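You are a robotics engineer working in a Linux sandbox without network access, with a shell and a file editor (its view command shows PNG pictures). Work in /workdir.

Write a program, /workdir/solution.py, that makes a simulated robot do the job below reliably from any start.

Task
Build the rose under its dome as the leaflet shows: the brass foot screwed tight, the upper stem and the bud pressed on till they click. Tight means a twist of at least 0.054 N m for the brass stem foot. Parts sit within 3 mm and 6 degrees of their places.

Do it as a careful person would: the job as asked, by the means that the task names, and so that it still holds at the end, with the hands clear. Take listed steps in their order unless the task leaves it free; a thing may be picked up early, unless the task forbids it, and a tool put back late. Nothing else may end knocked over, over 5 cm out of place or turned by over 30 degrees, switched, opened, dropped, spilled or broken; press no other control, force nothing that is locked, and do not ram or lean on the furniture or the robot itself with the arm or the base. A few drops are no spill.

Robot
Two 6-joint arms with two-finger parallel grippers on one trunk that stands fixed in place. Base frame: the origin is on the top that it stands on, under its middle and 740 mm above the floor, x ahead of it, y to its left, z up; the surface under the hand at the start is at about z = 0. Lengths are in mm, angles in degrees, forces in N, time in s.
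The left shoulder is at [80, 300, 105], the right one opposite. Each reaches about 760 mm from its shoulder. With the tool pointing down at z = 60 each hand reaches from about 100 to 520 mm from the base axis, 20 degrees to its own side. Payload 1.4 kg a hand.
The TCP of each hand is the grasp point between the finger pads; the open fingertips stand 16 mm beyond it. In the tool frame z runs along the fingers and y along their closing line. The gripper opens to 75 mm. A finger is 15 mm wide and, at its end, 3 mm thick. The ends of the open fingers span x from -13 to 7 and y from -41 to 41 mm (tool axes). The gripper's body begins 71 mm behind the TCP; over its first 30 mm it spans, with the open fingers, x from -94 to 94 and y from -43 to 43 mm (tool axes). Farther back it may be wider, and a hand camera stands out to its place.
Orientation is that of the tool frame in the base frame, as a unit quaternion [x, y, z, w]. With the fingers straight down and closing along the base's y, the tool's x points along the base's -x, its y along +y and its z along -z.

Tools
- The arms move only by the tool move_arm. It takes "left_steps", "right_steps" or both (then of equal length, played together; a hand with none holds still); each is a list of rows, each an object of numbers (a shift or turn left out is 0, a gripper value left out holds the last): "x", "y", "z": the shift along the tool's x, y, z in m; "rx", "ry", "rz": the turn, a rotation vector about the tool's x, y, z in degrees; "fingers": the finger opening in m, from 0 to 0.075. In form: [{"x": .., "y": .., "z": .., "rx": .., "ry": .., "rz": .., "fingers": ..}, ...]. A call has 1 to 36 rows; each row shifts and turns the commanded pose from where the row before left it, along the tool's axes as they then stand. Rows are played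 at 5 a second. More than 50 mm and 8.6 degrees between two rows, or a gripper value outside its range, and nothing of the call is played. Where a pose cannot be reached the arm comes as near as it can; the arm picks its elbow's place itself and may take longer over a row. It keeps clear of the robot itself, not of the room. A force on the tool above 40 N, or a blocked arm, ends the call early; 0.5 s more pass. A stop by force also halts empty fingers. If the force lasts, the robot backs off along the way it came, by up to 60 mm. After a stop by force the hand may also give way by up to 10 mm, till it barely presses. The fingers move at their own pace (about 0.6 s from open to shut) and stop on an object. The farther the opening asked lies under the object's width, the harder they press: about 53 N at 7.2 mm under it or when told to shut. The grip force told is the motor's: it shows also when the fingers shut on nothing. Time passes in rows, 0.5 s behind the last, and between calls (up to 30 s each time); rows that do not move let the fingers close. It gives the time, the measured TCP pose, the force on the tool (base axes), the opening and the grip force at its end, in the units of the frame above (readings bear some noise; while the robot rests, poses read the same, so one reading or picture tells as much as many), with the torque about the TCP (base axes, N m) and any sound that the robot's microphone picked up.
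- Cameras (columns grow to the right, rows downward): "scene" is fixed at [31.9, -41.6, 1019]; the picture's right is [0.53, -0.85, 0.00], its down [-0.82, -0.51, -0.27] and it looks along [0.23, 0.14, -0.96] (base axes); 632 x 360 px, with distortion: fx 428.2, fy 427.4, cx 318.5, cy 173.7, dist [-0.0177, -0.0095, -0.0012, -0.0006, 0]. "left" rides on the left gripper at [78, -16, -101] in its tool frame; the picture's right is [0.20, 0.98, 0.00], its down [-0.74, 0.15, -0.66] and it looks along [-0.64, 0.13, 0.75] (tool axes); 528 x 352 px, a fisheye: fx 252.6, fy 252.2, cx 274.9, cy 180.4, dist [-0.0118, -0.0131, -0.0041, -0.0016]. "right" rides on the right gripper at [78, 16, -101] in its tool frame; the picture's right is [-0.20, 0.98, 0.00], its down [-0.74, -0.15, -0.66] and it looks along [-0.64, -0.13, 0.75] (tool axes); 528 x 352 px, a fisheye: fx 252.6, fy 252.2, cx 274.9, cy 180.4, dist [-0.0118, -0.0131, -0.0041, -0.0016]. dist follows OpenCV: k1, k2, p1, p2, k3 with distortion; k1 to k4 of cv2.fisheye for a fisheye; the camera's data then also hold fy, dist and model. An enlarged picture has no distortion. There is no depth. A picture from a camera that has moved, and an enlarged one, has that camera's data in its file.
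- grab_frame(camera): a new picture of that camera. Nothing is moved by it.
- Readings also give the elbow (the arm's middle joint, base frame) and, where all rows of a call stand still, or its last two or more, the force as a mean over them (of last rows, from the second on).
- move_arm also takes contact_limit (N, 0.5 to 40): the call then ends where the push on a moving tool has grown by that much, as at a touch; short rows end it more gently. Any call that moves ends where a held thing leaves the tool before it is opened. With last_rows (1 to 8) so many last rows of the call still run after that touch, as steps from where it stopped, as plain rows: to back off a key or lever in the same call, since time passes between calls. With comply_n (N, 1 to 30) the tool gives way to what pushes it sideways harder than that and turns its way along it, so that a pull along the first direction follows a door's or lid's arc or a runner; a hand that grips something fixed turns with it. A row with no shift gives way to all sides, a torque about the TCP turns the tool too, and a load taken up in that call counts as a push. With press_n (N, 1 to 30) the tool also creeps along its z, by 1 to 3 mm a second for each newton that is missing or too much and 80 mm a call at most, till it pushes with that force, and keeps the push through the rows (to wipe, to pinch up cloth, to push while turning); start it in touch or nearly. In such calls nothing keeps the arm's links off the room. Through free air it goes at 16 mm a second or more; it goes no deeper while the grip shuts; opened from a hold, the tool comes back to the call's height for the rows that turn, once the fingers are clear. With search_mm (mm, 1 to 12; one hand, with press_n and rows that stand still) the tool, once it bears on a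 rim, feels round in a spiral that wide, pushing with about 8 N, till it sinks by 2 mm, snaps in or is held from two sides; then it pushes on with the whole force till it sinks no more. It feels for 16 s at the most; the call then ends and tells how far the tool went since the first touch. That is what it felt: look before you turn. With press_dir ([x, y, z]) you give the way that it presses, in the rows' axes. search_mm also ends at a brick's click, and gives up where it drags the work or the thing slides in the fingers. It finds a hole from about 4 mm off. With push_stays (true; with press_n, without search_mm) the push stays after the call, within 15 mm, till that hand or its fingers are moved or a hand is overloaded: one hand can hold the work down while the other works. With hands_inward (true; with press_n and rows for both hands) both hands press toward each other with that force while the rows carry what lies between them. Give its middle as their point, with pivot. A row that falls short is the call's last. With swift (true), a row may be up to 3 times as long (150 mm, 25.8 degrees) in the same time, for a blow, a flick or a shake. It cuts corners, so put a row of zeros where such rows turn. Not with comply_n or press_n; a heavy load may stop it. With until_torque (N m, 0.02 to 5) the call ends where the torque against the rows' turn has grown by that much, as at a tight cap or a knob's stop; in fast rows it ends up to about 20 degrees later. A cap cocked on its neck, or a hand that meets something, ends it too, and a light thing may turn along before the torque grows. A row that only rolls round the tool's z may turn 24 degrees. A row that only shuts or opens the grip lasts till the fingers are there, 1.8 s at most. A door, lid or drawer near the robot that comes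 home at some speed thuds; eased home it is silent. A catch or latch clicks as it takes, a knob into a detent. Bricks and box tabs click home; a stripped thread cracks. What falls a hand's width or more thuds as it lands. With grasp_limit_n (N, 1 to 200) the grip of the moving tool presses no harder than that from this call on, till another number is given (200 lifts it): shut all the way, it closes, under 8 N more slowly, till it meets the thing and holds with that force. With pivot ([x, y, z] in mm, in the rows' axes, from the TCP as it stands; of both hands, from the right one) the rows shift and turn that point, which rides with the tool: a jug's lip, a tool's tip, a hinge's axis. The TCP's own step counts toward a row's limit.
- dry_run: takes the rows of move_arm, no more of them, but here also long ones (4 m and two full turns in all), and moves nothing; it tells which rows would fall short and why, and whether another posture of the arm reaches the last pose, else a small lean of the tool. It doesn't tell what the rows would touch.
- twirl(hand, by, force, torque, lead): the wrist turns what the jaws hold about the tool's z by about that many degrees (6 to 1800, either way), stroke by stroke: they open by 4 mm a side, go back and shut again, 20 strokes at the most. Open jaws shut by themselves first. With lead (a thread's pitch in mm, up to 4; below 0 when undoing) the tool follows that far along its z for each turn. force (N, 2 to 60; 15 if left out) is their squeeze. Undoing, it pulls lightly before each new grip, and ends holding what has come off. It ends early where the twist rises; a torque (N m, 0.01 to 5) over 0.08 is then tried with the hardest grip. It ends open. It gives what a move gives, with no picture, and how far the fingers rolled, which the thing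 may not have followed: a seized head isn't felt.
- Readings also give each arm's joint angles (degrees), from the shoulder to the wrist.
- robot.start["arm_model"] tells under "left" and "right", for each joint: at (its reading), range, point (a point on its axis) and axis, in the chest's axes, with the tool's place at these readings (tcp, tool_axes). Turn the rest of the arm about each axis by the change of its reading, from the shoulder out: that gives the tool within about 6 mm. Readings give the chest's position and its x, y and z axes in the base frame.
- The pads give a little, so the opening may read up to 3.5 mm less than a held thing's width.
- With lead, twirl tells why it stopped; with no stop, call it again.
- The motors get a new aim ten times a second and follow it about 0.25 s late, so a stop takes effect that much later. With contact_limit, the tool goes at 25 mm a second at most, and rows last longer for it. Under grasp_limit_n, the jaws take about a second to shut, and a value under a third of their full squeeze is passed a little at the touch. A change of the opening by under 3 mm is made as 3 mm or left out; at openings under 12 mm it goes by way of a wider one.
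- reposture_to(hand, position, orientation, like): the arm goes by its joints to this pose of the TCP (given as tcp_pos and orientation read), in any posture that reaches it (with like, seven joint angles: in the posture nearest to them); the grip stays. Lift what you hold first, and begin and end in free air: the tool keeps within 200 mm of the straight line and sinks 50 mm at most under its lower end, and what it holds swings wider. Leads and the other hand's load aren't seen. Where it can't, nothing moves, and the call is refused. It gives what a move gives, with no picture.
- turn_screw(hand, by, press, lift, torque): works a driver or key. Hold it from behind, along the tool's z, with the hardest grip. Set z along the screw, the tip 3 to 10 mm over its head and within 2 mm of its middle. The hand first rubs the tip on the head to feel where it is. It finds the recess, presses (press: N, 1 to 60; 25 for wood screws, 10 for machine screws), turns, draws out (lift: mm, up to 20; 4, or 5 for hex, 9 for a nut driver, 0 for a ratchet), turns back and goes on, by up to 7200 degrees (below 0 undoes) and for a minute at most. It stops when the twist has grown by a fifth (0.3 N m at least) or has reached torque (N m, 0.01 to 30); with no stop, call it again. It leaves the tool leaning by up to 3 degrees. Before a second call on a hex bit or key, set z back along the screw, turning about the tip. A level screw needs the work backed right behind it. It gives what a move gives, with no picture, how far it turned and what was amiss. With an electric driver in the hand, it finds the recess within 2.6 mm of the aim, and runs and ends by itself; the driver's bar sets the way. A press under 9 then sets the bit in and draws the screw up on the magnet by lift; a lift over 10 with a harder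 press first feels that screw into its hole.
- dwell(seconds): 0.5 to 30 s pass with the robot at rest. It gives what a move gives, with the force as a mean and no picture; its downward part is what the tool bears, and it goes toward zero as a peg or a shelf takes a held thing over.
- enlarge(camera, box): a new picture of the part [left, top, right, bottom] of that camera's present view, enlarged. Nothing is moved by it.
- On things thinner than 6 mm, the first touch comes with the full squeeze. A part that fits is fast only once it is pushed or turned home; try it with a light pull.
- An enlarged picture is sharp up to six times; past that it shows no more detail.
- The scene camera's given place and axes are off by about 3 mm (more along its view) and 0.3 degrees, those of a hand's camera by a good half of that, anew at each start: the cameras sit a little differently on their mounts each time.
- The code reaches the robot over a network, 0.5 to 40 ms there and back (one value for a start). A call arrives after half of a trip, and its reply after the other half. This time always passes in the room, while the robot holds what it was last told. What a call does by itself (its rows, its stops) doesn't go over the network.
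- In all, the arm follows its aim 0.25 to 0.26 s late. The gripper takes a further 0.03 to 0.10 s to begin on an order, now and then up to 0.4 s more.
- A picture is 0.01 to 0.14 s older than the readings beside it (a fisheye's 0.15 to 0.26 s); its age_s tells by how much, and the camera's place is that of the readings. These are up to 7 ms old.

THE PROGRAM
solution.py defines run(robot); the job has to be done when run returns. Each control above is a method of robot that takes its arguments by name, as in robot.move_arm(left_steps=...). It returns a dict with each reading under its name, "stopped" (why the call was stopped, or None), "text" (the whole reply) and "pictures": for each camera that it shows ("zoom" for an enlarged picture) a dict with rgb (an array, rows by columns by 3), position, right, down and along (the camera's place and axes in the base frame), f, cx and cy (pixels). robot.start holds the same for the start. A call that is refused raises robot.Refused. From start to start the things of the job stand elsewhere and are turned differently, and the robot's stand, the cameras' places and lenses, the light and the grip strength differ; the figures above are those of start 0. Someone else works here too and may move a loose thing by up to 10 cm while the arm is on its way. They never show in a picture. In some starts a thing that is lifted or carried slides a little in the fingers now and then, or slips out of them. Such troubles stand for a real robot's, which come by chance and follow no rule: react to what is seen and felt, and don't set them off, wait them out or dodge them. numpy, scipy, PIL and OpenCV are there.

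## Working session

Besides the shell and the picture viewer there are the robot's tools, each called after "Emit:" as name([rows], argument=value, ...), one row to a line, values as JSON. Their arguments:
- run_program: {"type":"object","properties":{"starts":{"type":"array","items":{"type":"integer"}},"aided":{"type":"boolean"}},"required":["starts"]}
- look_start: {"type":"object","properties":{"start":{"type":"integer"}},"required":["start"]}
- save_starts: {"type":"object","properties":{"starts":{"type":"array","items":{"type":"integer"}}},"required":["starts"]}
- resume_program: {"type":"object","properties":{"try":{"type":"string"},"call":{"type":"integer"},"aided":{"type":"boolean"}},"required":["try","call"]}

Start 0 reads:
clock: 0.0
left_tcp_pos: [398.5, 292.4, 115.4]
left_orientation: [-0.002, 1.0, -0.009, -0.001]
left_ft_force: [-0.2, 0.0, -0.1]
left_moment: [-0.01, -0.06, -0.02]
left_grip_width: 74.9
left_gripper_force: 0.1
left_joint angles: [0.7, 24.9, 0.0, 76.4, 78.9, 89.0, 0.9]
left_elbow: [191.0, 297.9, 344.9]
right_tcp_pos: [401.1, -293.2, 122.7]
right_orientation: [0.003, 1.0, 0.009, -0.001]
right_ft_force: [-0.9, -0.1, -0.7]
right_moment: [0.04, -0.06, 0.0]
right_grip_width: 74.9
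right_gripper_force: 0.0
right_joint angles: [0.6, 25.6, 0.0, 73.7, 80.8, 89.0, 1.0]
right_elbow: [194.0, -299.1, 343.0]
chest position: [-0.4, -0.0, 105.0]
chest axes: [[1.0, 0.0, 0.0], [0.0, 1.0, 0.0], [0.0, 0.0, 1.0]]
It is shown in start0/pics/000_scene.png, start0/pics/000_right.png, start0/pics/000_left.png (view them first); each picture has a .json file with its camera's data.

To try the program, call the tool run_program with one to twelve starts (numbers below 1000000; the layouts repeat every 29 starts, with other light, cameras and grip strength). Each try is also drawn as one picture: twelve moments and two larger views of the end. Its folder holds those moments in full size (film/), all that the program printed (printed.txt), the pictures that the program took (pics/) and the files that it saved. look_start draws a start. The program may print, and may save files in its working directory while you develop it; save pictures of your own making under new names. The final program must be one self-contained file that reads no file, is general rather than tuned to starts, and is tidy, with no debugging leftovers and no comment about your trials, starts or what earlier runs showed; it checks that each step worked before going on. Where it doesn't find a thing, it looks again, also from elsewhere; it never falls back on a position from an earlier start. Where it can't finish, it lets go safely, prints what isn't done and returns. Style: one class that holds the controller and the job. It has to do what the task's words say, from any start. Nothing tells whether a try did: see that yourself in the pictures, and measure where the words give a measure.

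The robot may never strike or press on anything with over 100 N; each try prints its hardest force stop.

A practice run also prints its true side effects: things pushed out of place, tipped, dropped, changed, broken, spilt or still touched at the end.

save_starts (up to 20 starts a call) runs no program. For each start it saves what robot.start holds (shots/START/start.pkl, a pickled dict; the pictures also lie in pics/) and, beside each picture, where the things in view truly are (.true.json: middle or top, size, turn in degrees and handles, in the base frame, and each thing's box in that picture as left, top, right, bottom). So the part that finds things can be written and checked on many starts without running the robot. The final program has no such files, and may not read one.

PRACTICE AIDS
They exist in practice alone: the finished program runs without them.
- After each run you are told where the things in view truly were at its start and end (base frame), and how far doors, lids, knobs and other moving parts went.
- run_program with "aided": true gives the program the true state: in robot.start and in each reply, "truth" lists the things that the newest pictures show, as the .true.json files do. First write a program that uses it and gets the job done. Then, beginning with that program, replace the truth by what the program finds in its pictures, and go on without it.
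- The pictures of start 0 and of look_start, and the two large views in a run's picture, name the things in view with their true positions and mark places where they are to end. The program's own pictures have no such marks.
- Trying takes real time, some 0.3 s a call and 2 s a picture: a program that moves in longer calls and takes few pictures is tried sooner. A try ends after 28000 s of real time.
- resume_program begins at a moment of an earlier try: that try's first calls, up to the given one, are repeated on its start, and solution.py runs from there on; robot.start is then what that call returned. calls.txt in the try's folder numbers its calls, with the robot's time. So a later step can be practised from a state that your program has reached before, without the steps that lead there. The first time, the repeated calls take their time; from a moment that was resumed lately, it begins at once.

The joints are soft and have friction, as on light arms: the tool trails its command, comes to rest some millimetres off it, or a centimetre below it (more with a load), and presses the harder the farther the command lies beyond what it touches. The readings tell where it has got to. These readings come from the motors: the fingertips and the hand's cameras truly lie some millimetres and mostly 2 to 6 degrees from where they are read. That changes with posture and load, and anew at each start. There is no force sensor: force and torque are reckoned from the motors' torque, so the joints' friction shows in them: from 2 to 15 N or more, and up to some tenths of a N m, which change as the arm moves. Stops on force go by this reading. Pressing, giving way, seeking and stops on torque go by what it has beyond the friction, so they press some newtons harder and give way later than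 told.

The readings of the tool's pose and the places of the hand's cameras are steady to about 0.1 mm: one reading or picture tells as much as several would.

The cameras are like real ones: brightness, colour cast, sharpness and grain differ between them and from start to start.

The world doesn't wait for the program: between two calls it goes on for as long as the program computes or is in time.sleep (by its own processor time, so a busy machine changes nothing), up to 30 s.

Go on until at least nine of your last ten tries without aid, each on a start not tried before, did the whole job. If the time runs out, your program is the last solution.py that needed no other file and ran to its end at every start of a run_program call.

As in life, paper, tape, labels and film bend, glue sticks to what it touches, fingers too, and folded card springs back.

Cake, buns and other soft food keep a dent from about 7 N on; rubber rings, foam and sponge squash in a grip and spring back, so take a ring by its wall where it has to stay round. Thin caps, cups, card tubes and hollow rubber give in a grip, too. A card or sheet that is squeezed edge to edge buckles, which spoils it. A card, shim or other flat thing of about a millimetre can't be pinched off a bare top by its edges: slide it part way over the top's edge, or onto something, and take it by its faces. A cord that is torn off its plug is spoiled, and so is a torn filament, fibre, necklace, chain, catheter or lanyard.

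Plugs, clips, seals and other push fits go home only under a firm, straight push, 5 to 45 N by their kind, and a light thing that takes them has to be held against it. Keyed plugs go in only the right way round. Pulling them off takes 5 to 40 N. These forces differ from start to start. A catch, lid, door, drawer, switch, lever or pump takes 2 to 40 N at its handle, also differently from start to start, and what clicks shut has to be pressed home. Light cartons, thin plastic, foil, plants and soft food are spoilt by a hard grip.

```bash
cd /workdir && ls -laR . | head -50 && cat start0/pics/*.json && nproc && free -g && python3 -c "import cv2, scipy, numpy; print(cv2.__version__, scipy.__version__, numpy.__version__)"
```

```text
.:
total 16
drwxr-xr-x  4 agent agent 4096 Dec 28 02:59 .
drwxr-xr-x 22 root  root  4096 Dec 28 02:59 ..
drwxr-xr-x  2 agent agent 4096 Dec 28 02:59 pics
drwxr-xr-x  3 agent agent 4096 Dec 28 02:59 start0

./pics:
total 8
drwxr-xr-x 2 agent agent 4096 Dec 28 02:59 .
drwxr-xr-x 4 agent agent 4096 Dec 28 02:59 ..

./start0:
total 12
drwxr-xr-x 3 agent agent 4096 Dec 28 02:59 .
drwxr-xr-x 4 agent agent 4096 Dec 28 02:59 ..
drwxr-xr-x 2 agent agent 4096 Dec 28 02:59 pics

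./start0/pics:
total 848
drwxr-xr-x 2 agent agent   4096 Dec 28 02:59 .
drwxr-xr-x 3 agent agent   4096 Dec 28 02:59 ..
-rw-r--r-- 1 agent agent    274 Jan  1  1970 000_left.json
-rw-r--r-- 1 agent agent 288916 Jan  1  1970 000_left.png
-rw-r--r-- 1 agent agent    274 Jan  1  1970 000_right.json
-rw-r--r-- 1 agent agent 239856 Jan  1  1970 000_right.png
-rw-r--r-- 1 agent agent    274 Jan  1  1970 000_scene.json
-rw-r--r-- 1 agent agent 311870 Jan  1  1970 000_scene.png
{"position": [321.5, 278.7, 216.3], "right": [-0.2062, 0.9784, -0.0153], "down": [0.7385, 0.1659, 0.6536], "along": [0.642, 0.1235, -0.7567], "f": 252.6, "cx": 274.9, "cy": 180.4, "fy": 252.2, "dist": [-0.0118, -0.0131, -0.0041, -0.0016], "model": "fisheye", "age_s": 0.238}{"position": [323.9, -277.8, 223.2], "right": [0.2108, 0.9773, 0.0175], "down": [0.7369, -0.1707, 0.6541], "along": [0.6422, -0.125, -0.7562], "f": 252.6, "cx": 274.9, "cy": 180.4, "fy": 252.2, "dist": [-0.0118, -0.0131, -0.0041, -0.0016], "model": "fisheye", "age_s": 0.22}{"position": [31.9, -41.6, 1019.0], "right": [0.531, -0.8474, 0.0], "down": [-0.8169, -0.5119, -0.2657], "along": [0.2252, 0.1411, -0.964], "f": 428.2, "cx": 318.5, "cy": 173.7, "fy": 427.4, "dist": [-0.0177, -0.0095, -0.0012, -0.0006, 0], "model": "radial", "age_s": 0.111}2
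               total        used        free      shared  buff/cache   available
Mem:               3           0           3           0           0           3
Swap:              0           0           0
4.12.0 1.16.1 2.3.5
```

View /workdir/start0/pics/000_scene.png

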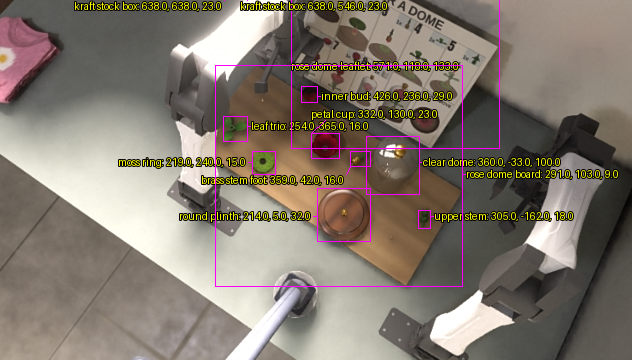

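View /workdir/start0/pics/000_right.png

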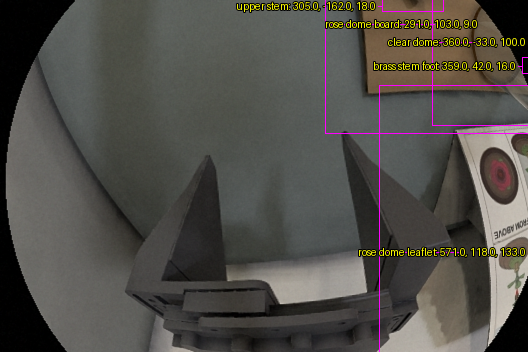

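View /workdir/start0/pics/000_left.png

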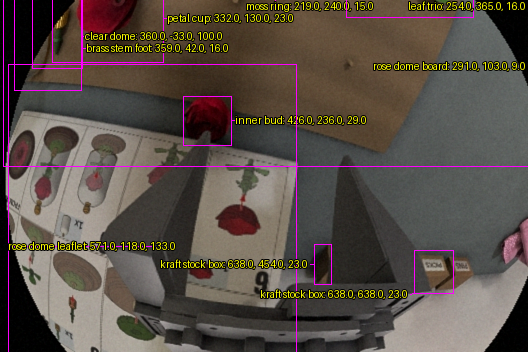

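Emit:
save_starts(starts=[0,1,2,3,4,5,6,7,8,9,10,11,12,13,14])

```text
shots/0: start.pkl, pics/000_scene.true.json, pics/000_right.true.json, pics/000_left.true.json
shots/1: start.pkl, pics/000_scene.true.json, pics/000_right.true.json, pics/000_left.true.json
shots/2: start.pkl, pics/000_scene.true.json, pics/000_right.true.json, pics/000_left.true.json
shots/3: start.pkl, pics/000_scene.true.json, pics/000_right.true.json, pics/000_left.true.json
shots/4: start.pkl, pics/000_scene.true.json, pics/000_right.true.json, pics/000_left.true.json
shots/5: start.pkl, pics/000_scene.true.json, pics/000_right.true.json, pics/000_left.true.json
shots/6: start.pkl, pics/000_scene.true.json, pics/000_right.true.json, pics/000_left.true.json
shots/7: start.pkl, pics/000_scene.true.json, pics/000_right.true.json, pics/000_left.true.json
shots/8: start.pkl, pics/000_scene.true.json, pics/000_right.true.json, pics/000_left.true.json
shots/9: start.pkl, pics/000_scene.true.json, pics/000_right.true.json, pics/000_left.true.json
shots/10: start.pkl, pics/000_scene.true.json, pics/000_right.true.json, pics/000_left.true.json
shots/11: start.pkl, pics/000_scene.true.json, pics/000_right.true.json, pics/000_left.true.json
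shots/12: start.pkl, pics/000_scene.true.json, pics/000_right.true.json, pics/000_left.true.json
shots/13: start.pkl, pics/000_scene.true.json, pics/000_right.true.json, pics/000_left.true.json
shots/14: start.pkl, pics/000_scene.true.json, pics/000_right.true.json, pics/000_left.true.json
```

```bash
cd /workdir && cat > solution.py <<'EOF'
import numpy as np, pickle
from PIL import Image
def run(robot):
    s = robot.start
    print({k: (v if k not in ('pictures',) else list(v)) for k, v in s.items()})
    print(dir(robot))
    for i, box in enumerate([[290,0,500,150],[290,0,395,75],[380,10,500,90],[290,60,400,130],[380,80,500,150],[210,100,340,190],[300,120,440,250]]):
        r = robot.enlarge(camera='scene', box=box)
        if i == 0:
            print({k: (v if k not in ('pictures',) else {a:{c:(d if c!='rgb' else d.shape) for c,d in b.items()} for a,b in v.items()}) for k, v in r.items()})
EOF
```

```text
(no output)
```

Emit:
run_program(starts=[0], aided=true)

```text
start 0: the program ran to its end; ended at 0 s after 7 calls; force stops 0; side effects: none; picture: runs/002_start0/film.png
truly, at the start (base frame, mm): round plinth middle [214.0, 5.0, 32.0], turned -9.0 degrees; moss ring middle [219.0, 240.0, 15.0], turned -91.0 degrees; leaf trio middle [254.0, 365.0, 16.0], turned 70.0 degrees; petal cup middle [332.0, 130.0, 23.0], turned -9.0 degrees; clear dome middle [360.0, -33.0, 100.0], turned -91.0 degrees; brass stem foot middle [359.0, 42.0, 16.0], turned -19.0 degrees; upper stem middle [305.0, -162.0, 18.0], turned 19.0 degrees; inner bud middle [426.0, 236.0, 29.0], turned 8.0 degrees; rose dome leaflet middle [571.0, 118.0, 133.0], turned -90.0 degrees; rose dome board middle [291.0, 103.0, 9.0], turned -91.0 degrees; kraft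 stock box middle [638.0, 454.0, 23.0], turned -88.0 degrees; kraft stock box middle [638.0, 546.0, 23.0], turned -94.0 degrees; kraft stock box middle [638.0, 638.0, 23.0], turned -87.0 degrees
truly, at the end (base frame, mm): round plinth middle [214.0, 5.0, 32.0], turned -9.0 degrees; moss ring middle [219.0, 240.0, 15.0], turned -91.0 degrees; leaf trio middle [254.0, 365.0, 16.0], turned 70.0 degrees; petal cup middle [332.0, 130.0, 23.0], turned -9.0 degrees; clear dome middle [360.0, -33.0, 100.0], turned -91.0 degrees; brass stem foot middle [359.0, 42.0, 16.0], turned -19.0 degrees; upper stem middle [305.0, -162.0, 18.0], turned 19.0 degrees; inner bud middle [426.0, 236.0, 29.0], turned 8.0 degrees; rose dome leaflet middle [571.0, 118.0, 133.0], turned -90.0 degrees; rose dome board middle [291.0, 103.0, 9.0], turned -91.0 degrees; kraft stock box middle [638.0, 454.0, 23.0], turned -88.0 degrees; kraft stock box middle [638.0, 546.0, 23.0], turned -94.0 degrees; kraft stock box middle [638.0, 638.0, 23.0], turned -87.0 degrees
gt__', '__hash__', '__init__', '__init_subclass__', '__le__', '__lt__', '__module__', '__ne__', '__new__', '__reduce__', '__reduce_ex__', '__repr__', '__setattr__', '__sizeof__', '__static_attributes__', '__str__', '__subclasshook__', '__weakref__', '_answer', '_n', 'start']
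{'stopped': None, 'text': '2.36 times; it has an f, cx and cy of its own', '2.36 times; it has an f, cx and cy of its own': '', 'truth': [{'name': 'round plinth', 'centre': [214.0, 5.0, 32.0], 'size': [126.0, 126.0, 45.0], 'yaw': -9.0, 'tilt': 0, 'foot_top_z': [9.0, 54.0]}, {'name': 'moss ring', 'centre': [219.0, 240.0, 15.0], 'size': [57.0, 57.0, 12.0], 'yaw': -91.0, 'tilt': 0, 'foot_top_z': [9.0, 21.0]}, {'name': 'leaf trio', 'centre': [254.0, 365.0, 16.0], 'size': [64.0, 70.0, 14.0], 'yaw': 70.0, 'tilt': 0, 'foot_top_z': [9.0, 23.0]}, {'name': 'petal cup', 'centre': [332.0, 130.0, 23.0], 'size': [58.0, 56.0, 27.0], 'yaw': -9.0, 'tilt': 0, 'foot_top_z': [9.0, 36.0]}, {'name': 'clear dome', 'centre': [360.0, -33.0, 100.0], 'size': [105.0, 105.0, 181.0], 'yaw': -91.0, 'tilt': 0, 'foot_top_z': [9.0, 190.0]}, {'name': 'brass stem foot', 'centre': [359.0, 42.0, 16.0], 'size': [19.0, 19.0, 56.0], 'yaw': -19.0, 'tilt': 99, 'foot_top_z': [3.0, 30.0]}, {'name': 'upper stem', 'centre': [305.0, -162.0, 18.0], 'size': [17.0, 17.0, 44.0], 'yaw': 19.0, 'tilt': 86, 'foot_top_z': [8.0, 28.0]}, {'name': 'inner bud', 'centre': [426.0, 236.0, 29.0], 'size': [37.0, 37.0, 41.0], 'yaw': 8.0, 'tilt': 0, 'foot_top_z': [9.0, 50.0]}, {'name': 'rose dome leaflet', 'centre': [571.0, 118.0, 133.0], 'size': [420.0, 193.0, 265.0], 'yaw': -90.0, 'tilt': 0, 'foot_top_z': [0.0, 265.0]}, {'name': 'rose dome board', 'centre': [291.0, 103.0, 9.0], 'size': [620.0, 270.0, 18.0], 'yaw': -91.0, 'tilt': 0, 'foot_top_z': [0.0, 18.0]}, {'name': 'kraft stock box', 'centre': [638.0, 454.0, 23.0], 'size': [72.0, 62.0, 46.0], 'yaw': -88.0, 'tilt': 0, 'foot_top_z': [0.0, 47.0]}, {'name': 'kraft stock box', 'centre': [638.0, 546.0, 23.0], 'size': [72.0, 62.0, 46.0], 'yaw': -94.0, 'tilt': 0, 'foot_top_z': [0.0, 47.0]},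 {'name': 'kraft stock box', 'centre': [638.0, 638.0, 23.0], 'size': [72.0, 62.0, 46.0], 'yaw': -87.0, 'tilt': 0, 'foot_top_z': [0.0, 47.0]}], 'pictures': {'zoom': {'position': array([  31.9,  -41.6, 1019. ]), 'right': array([ 0.531 , -0.8474,  0.    ]), 'down': array([-0.8169, -0.5119, -0.2657]), 'along': array([ 0.2252,  0.1411, -0.964 ]), 'f': 1011.5, 'cx': 133.6, 'cy': 413.5, 'age_s': 0.064, 'rgb': (357, 632, 3)}}}
```

```bash
cd /workdir && ls -R runs | head -50; head -c 6000 runs/002_start0/printed.txt; cat runs/002_start0/calls.txt; cat shots/0/pics/000_scene.true.json; ls shots/0/pics
```

```text
runs:
002_start0

runs/002_start0:
calls.txt
film
film.png
pics
printed.txt
solution.py

runs/002_start0/film:
00_0s.png
01_0s.png
02_0s.png
03_0s.png
04_0s.png
05_0s.png
06_0s.png
07_0s.png
08_0s.png
09_0s.png
10_0s.png
11_0s.png

runs/002_start0/pics:
000_left.json
000_left.png
000_right.json
000_right.png
000_scene.json
000_scene.png
001_zoom.json
001_zoom.png
002_zoom.json
002_zoom.png
003_zoom.json
003_zoom.png
004_zoom.json
004_zoom.png
005_zoom.json
005_zoom.png
006_zoom.json
006_zoom.png
007_zoom.json
007_zoom.png
{'stopped': None, 'text': 'clock: 0.0\nleft_tcp_pos: [398.5, 292.4, 115.4]\nleft_orientation: [-0.002, 1.0, -0.009, -0.001]\nleft_ft_force: [-0.2, 0.0, -0.1]\nleft_moment: [-0.01, -0.06, -0.02]\nleft_grip_width: 74.9\nleft_gripper_force: 0.1\nleft_joint angles: [0.7, 24.9, 0.0, 76.4, 78.9, 89.0, 0.9]\nleft_elbow: [191.0, 297.9, 344.9]\nright_tcp_pos: [401.1, -293.2, 122.7]\nright_orientation: [0.003, 1.0, 0.009, -0.001]\nright_ft_force: [-0.9, -0.1, -0.7]\nright_moment: [0.04, -0.06, 0.0]\nright_grip_width: 74.9\nright_gripper_force: 0.0\nright_joint angles: [0.6, 25.6, 0.0, 73.7, 80.8, 89.0, 1.0]\nright_elbow: [194.0, -299.1, 343.0]\nchest position: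 [-0.4, -0.0, 105.0]\nchest axes: [[1.0, 0.0, 0.0], [0.0, 1.0, 0.0], [0.0, 0.0, 1.0]]', 'clock': 0.0, 'left_tcp_pos': [398.5, 292.4, 115.4], 'left_orientation': [-0.002, 1.0, -0.009, -0.001], 'left_ft_force': [-0.2, 0.0, -0.1], 'left_moment': [-0.01, -0.06, -0.02], 'left_grip_width': 74.9, 'left_gripper_force': 0.1, 'left_joint angles': [0.7, 24.9, 0.0, 76.4, 78.9, 89.0, 0.9], 'left_elbow': [191.0, 297.9, 344.9], 'right_tcp_pos': [401.1, -293.2, 122.7], 'right_orientation': [0.003, 1.0, 0.009, -0.001], 'right_ft_force': [-0.9, -0.1, -0.7], 'right_moment': [0.04, -0.06, 0.0], 'right_grip_width': 74.9, 'right_gripper_force': 0.0, 'right_joint angles': [0.6, 25.6, 0.0, 73.7, 80.8, 89.0, 1.0], 'right_elbow': [194.0, -299.1, 343.0], 'chest position': [-0.4, -0.0, 105.0], 'chest axes': [[1.0, 0.0, 0.0], [0.0, 1.0, 0.0], [0.0, 0.0, 1.0]], 'truth': [{'name': 'round plinth', 'centre': [214.0, 5.0, 32.0], 'size': [126.0, 126.0, 45.0], 'yaw': -9.0, 'tilt': 0, 'foot_top_z': [9.0, 54.0]}, {'name': 'moss ring', 'centre': [219.0, 240.0, 15.0], 'size': [57.0, 57.0, 12.0], 'yaw': -91.0, 'tilt': 0, 'foot_top_z': [9.0, 21.0]}, {'name': 'leaf trio', 'centre': [254.0, 365.0, 16.0], 'size': [64.0, 70.0, 14.0], 'yaw': 70.0, 'tilt': 0, 'foot_top_z': [9.0, 23.0]}, {'name': 'petal cup', 'centre': [332.0, 130.0, 23.0], 'size': [58.0, 56.0, 27.0], 'yaw': -9.0, 'tilt': 0, 'foot_top_z': [9.0, 36.0]}, {'name': 'clear dome', 'centre': [360.0, -33.0, 100.0], 'size': [105.0, 105.0, 181.0], 'yaw': -91.0, 'tilt': 0, 'foot_top_z': [9.0, 190.0]}, {'name': 'brass stem foot', 'centre': [359.0, 42.0, 16.0], 'size': [19.0, 19.0, 56.0], 'yaw': -19.0, 'tilt': 99, 'foot_top_z': [3.0, 30.0]}, {'name': 'upper stem', 'centre': [305.0, -162.0, 18.0], 'size': [17.0, 17.0, 44.0], 'yaw': 19.0, 'tilt': 86, 'foot_top_z': [8.0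, 28.0]}, {'name': 'inner bud', 'centre': [426.0, 236.0, 29.0], 'size': [37.0, 37.0, 41.0], 'yaw': 8.0, 'tilt': 0, 'foot_top_z': [9.0, 50.0]}, {'name': 'rose dome leaflet', 'centre': [571.0, 118.0, 133.0], 'size': [420.0, 193.0, 265.0], 'yaw': -90.0, 'tilt': 0, 'foot_top_z': [0.0, 265.0]}, {'name': 'rose dome board', 'centre': [291.0, 103.0, 9.0], 'size': [620.0, 270.0, 18.0], 'yaw': -91.0, 'tilt': 0, 'foot_top_z': [0.0, 18.0]}, {'name': 'kraft stock box', 'centre': [638.0, 454.0, 23.0], 'size': [72.0, 62.0, 46.0], 'yaw': -88.0, 'tilt': 0, 'foot_top_z': [0.0, 47.0]}, {'name': 'kraft stock box', 'centre': [638.0, 546.0, 23.0], 'size': [72.0, 62.0, 46.0], 'yaw': -94.0, 'tilt': 0, 'foot_top_z': [0.0, 47.0]}, {'name': 'kraft stock box', 'centre': [638.0, 638.0, 23.0], 'size': [72.0, 62.0, 46.0], 'yaw': -87.0, 'tilt': 0, 'foot_top_z': [0.0, 47.0]}], 'pictures': ['scene', 'right', 'left'], 'arm_model': {'left': {'at': [0.69, 24.86, 0.0, 76.37, 78.87, 89.04, 0.91], 'range': [[-148.0, 173.0], [-88.0, 118.0], [0.0, 0.0], [2.0, 175.0], [-88.0, 88.0], [2.0, 178.0], [-118.0, 118.0]], 'point': [[60.0, 300.0, -40.9], [80.0, 299.7, 0.0], [80.0, 299.7, 0.0], [191.0, 298.4, 239.6], [443.0, 295.4, 250.7], [482.3, 294.9, 176.6], [442.8, 294.8, 141.4]], 'axis': [[0.0, 0.0, -1.0], [0.0121, 0.9999, 0.0], [0.0, 0.0, 0.0], [0.0121, 0.9999, 0.0], [0.0121, 0.9999, 0.0], [0.9999, -0.0121, -0.0018], [0.002, 0.0168, 0.9999]], 'slides': [False, False, False, False, False, False, False], 'tcp': [398.5, 292.4, 10.5], 'tool_axes': [[-1.0, -0.0038, 0.0021], [-0.0038, 0.9999, -0.0167], [-0.002, -0.0168, -0.9999]]}, 'right': {'at': [0.56, 25.56, 0.0, 73.68, 80.8, 89.04, 1.01], 'range': [[-148.0, 173.0], [-88.0, 118.0], [0.0, 0.0], [2.0, 175.0], [-88.0, 88.0], [2.0, 178.0], [-118.0, 118.0]], 'point': [[60.0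, -300.0, -40.9], [80.0, -299.8, 0.0], [80.0, -299.8, 0.0], [193.9, -298.7, 238.2], [445.4, -296.2, 258.1], [484.8, -295.8, 184.0], [445.3, -295.6, 148.8]], 'axis': [[0.0, 0.0, 1.0], [-0.0098, 1.0, 0.0], [0.0, 0.0, 0.0], [-0.0098, 1.0, 0.0], [-0.0098, 1.0, 0.0], [-1.0, -0.0098, 0.0007], [-0.0009, 0.0168, -0.9999]], 'slides': [False, False, False, False, False, False, False], 'tcp': [401.2, -293.1, 17.8], 'tool_axes': [[-1.0, 0.0078, 0.001], [0.0078, 0.9998, 0.0168], [-0.0009, 0.0168, -0.9999]]}}}
['Refused', '__class__', '__delattr__', '__dict__', '__dir__', '__doc__', '__eq__', '__firstlineno__', '__format__', '__ge__', '__getattr__', '__getattribute__', '__getstate__', '__gt__', '__hash__', '__init__', '__init_subclass__', '__le__', '__lt__', '__module__', '__ne__', '__new__', '__reduce__', '__reduce_ex__', '__repr__', '__setattr__', '__sizeof__', '__static_attributes__', '__str__', '__subclasshook__', '__weakref__', '_answer', '_n', 'start']
{'stopped': None, 'text': '2.36 times; it has an f, cx and cy of its own', '2.36 times; it has an f, cx and cy of its own': '', 'truth': [{'name': 'round plinth', 'centre': [214.0, 5.0, 32.0], 'size': [126.0, 126.0, 45.0], 'yaw': -9.0, 'tilt': 0, 'foot_top_z': [9.0, 54.0]}, {'name': 'moss ring', 'centre': [219.0, 240.0, 15.0], 'size': [57.0, 57.0, 12.0], 'yaw': -91.0, 'tilt': 0, 'foot_top_z': [9.0, 21.0]}, {'name': 'leaf trio', 'centre': [254.0, 365.0, 16.0], 'size': [64.0, 70.0, 14.0], 'yaw': 70.0, 'tilt': 0, 'foot_top_z': [9.0, 23.0]}, {'name': 'petal cup', 'centre': [332.0, 130.0, 23.0], 'size': [58.0, 56.0, 27.0], 'yaw': -9.0, 'tilt': 0, 'foot_top_z': [9.0, 36.0]}, {'name': 'clear dome', 'centre': [360.0, -33.0, 100.0], 'size': [105.0, 105.0, 181.0], 'yaw': -91.0, 1 0.0 s enlarge
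2 0.0 s enlarge
3 0.1 s enlarge
4 0.1 s enlarge
5 0.1 s enlarge
6 0.1 s enlarge
7 0.1 s enlarge
{"time_s": 0.0, "things": [{"name": "round plinth", "centre": [214.0, 5.0, 32.0], "size": [126.0, 126.0, 45.0], "yaw": -9.0, "tilt": 0, "foot_top_z": [9.0, 54.0], "box": [317, 188, 370, 241]}, {"name": "moss ring", "centre": [219.0, 240.0, 15.0], "size": [57.0, 57.0, 12.0], "yaw": -91.0, "tilt": 0, "foot_top_z": [9.0, 21.0], "box": [252, 151, 275, 174]}, {"name": "leaf trio", "centre": [254.0, 365.0, 16.0], "size": [64.0, 70.0, 14.0], "yaw": 70.0, "tilt": 0, "foot_top_z": [9.0, 23.0], "box": [223, 116, 247, 141]}, {"name": "petal cup", "centre": [332.0, 130.0, 23.0], "size": [58.0, 56.0, 27.0], "yaw": -9.0, "tilt": 0, "foot_top_z": [9.0, 36.0], "box": [311, 133, 339, 158]}, {"name": "clear dome", "centre": [360.0, -33.0, 100.0], "size": [105.0, 105.0, 181.0], "yaw": -91.0, "tilt": 0, "foot_top_z": [9.0, 190.0], "box": [366, 136, 419, 194]}, {"name": "brass stem foot", "centre": [359.0, 42.0, 16.0], "size": [19.0, 19.0, 56.0], "yaw": -19.0, "tilt": 99, "foot_top_z": [3.0, 30.0], "box": [350, 151, 370, 166]}, {"name": "upper stem", "centre": [305.0, -162.0, 18.0], "size": [17.0, 17.0, 44.0], "yaw": 19.0, "tilt": 86, "foot_top_z": [8.0, 28.0], "box": [418, 210, 430, 228]}, {"name": "inner bud", "centre": [426.0, 236.0, 29.0], "size": [37.0, 37.0, 41.0], "yaw": 8.0, "tilt": 0, "foot_top_z": [9.0, 50.0], "box": [301, 86, 317, 102]}, {"name": "rose dome leaflet", "centre": [571.0, 118.0, 133.0], "size": [420.0, 193.0, 265.0], "yaw": -90.0, "tilt": 0, "foot_top_z": [0.0, 265.0], "box": [291, -17, 499, 148]}, {"name": "rose dome board", "centre": [291.0, 103.0, 9.0], "size": [620.0, 270.0, 18.0], "yaw": -91.0, "tilt": 0, "foot_top_z": [0.0, 18.0], "box": [215, 65, 462, 286]}, {"name":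 "kraft stock box", "centre": [638.0, 454.0, 23.0], "size": [72.0, 62.0, 46.0], "yaw": -88.0, "tilt": 0, "foot_top_z": [0.0, 47.0]}, {"name": "kraft stock box", "centre": [638.0, 546.0, 23.0], "size": [72.0, 62.0, 46.0], "yaw": -94.0, "tilt": 0, "foot_top_z": [0.0, 47.0], "box": [240, -17, 254, -6]}, {"name": "kraft stock box", "centre": [638.0, 638.0, 23.0], "size": [72.0, 62.0, 46.0], "yaw": -87.0, "tilt": 0, "foot_top_z": [0.0, 47.0], "box": [228, -17, 239, -13]}]}000_left.json
000_left.png
000_left.true.json
000_right.json
000_right.png
000_right.true.json
000_scene.json
000_scene.png
000_scene.true.json
```

View /workdir/runs/002_start0/film.png

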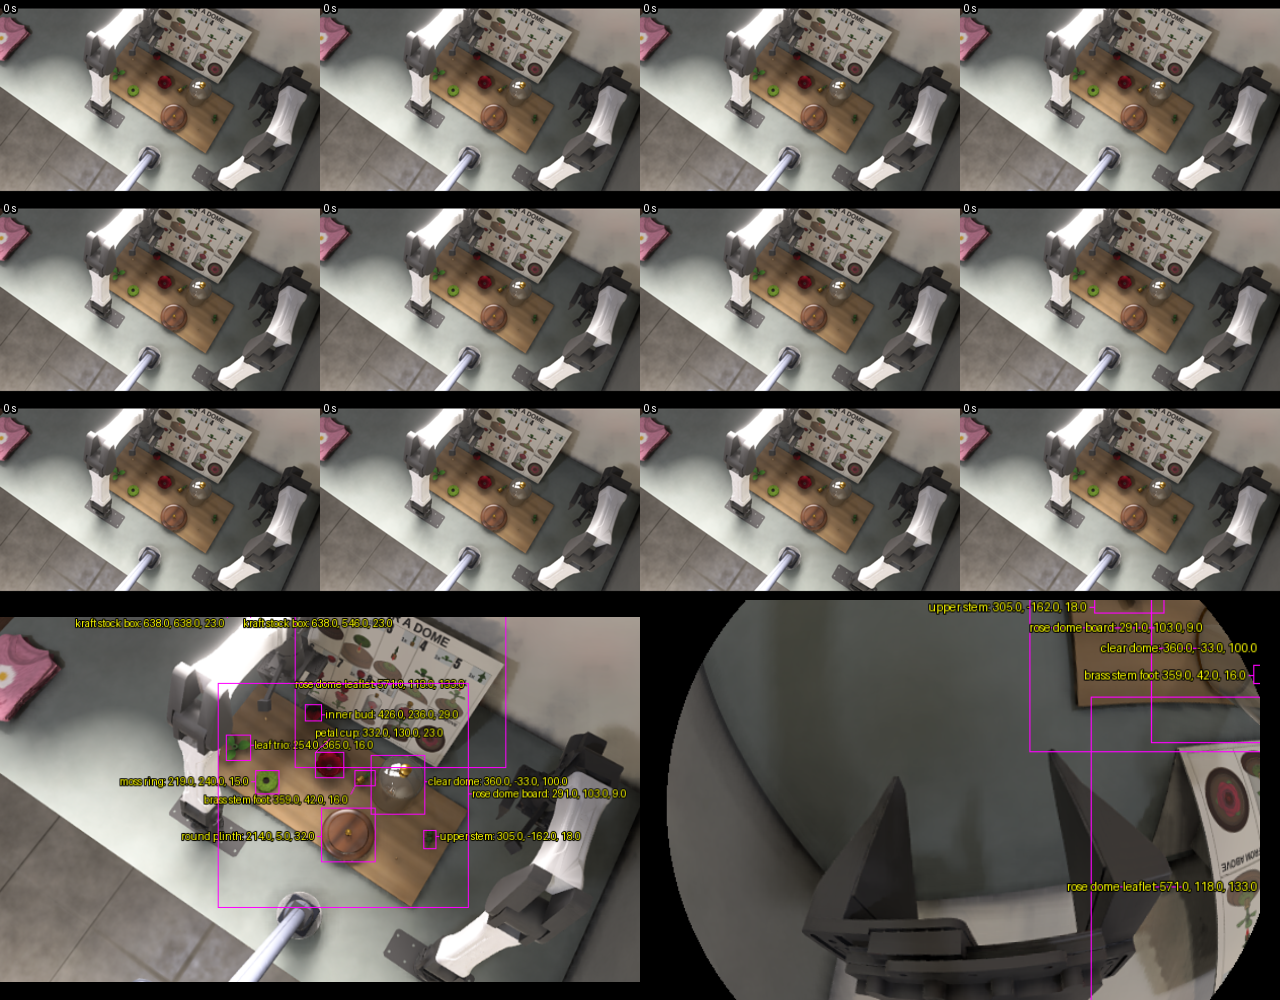

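```bash
cd /workdir && mkdir -p tmp && cat > mont.py <<'EOF'
import sys
from PIL import Image, ImageDraw
def mont(files, out, cols=2, w=None, label=True):
    ims=[Image.open(f).convert('RGB') for f in files]
    if w: ims=[i.resize((w,int(i.height*w/i.width)),Image.LANCZOS) for i in ims]
    W=max(i.width for i in ims);H=max(i.height for i in ims)
    rows=(len(ims)+cols-1)//cols
    M=Image.new('RGB',(W*cols,H*rows))
    for k,i in enumerate(ims):
        M.paste(i,((k%cols)*W,(k//cols)*H))
        if label: ImageDraw.Draw(M).text(((k%cols)*W+3,(k//cols)*H+3),'/'.join(files[k].split('/')[-3:]).replace('pics/','').replace('.png',''),fill=(255,255,0))
    M.save(out)
if __name__=='__main__':
    mont(sys.argv[4:],sys.argv[1],int(sys.argv[2]),int(sys.argv[3]) or None)
EOF
python3 mont.py tmp/a.png 2 0 runs/002_start0/pics/00[1-7]_zoom.png
```

```text
(no output)
```

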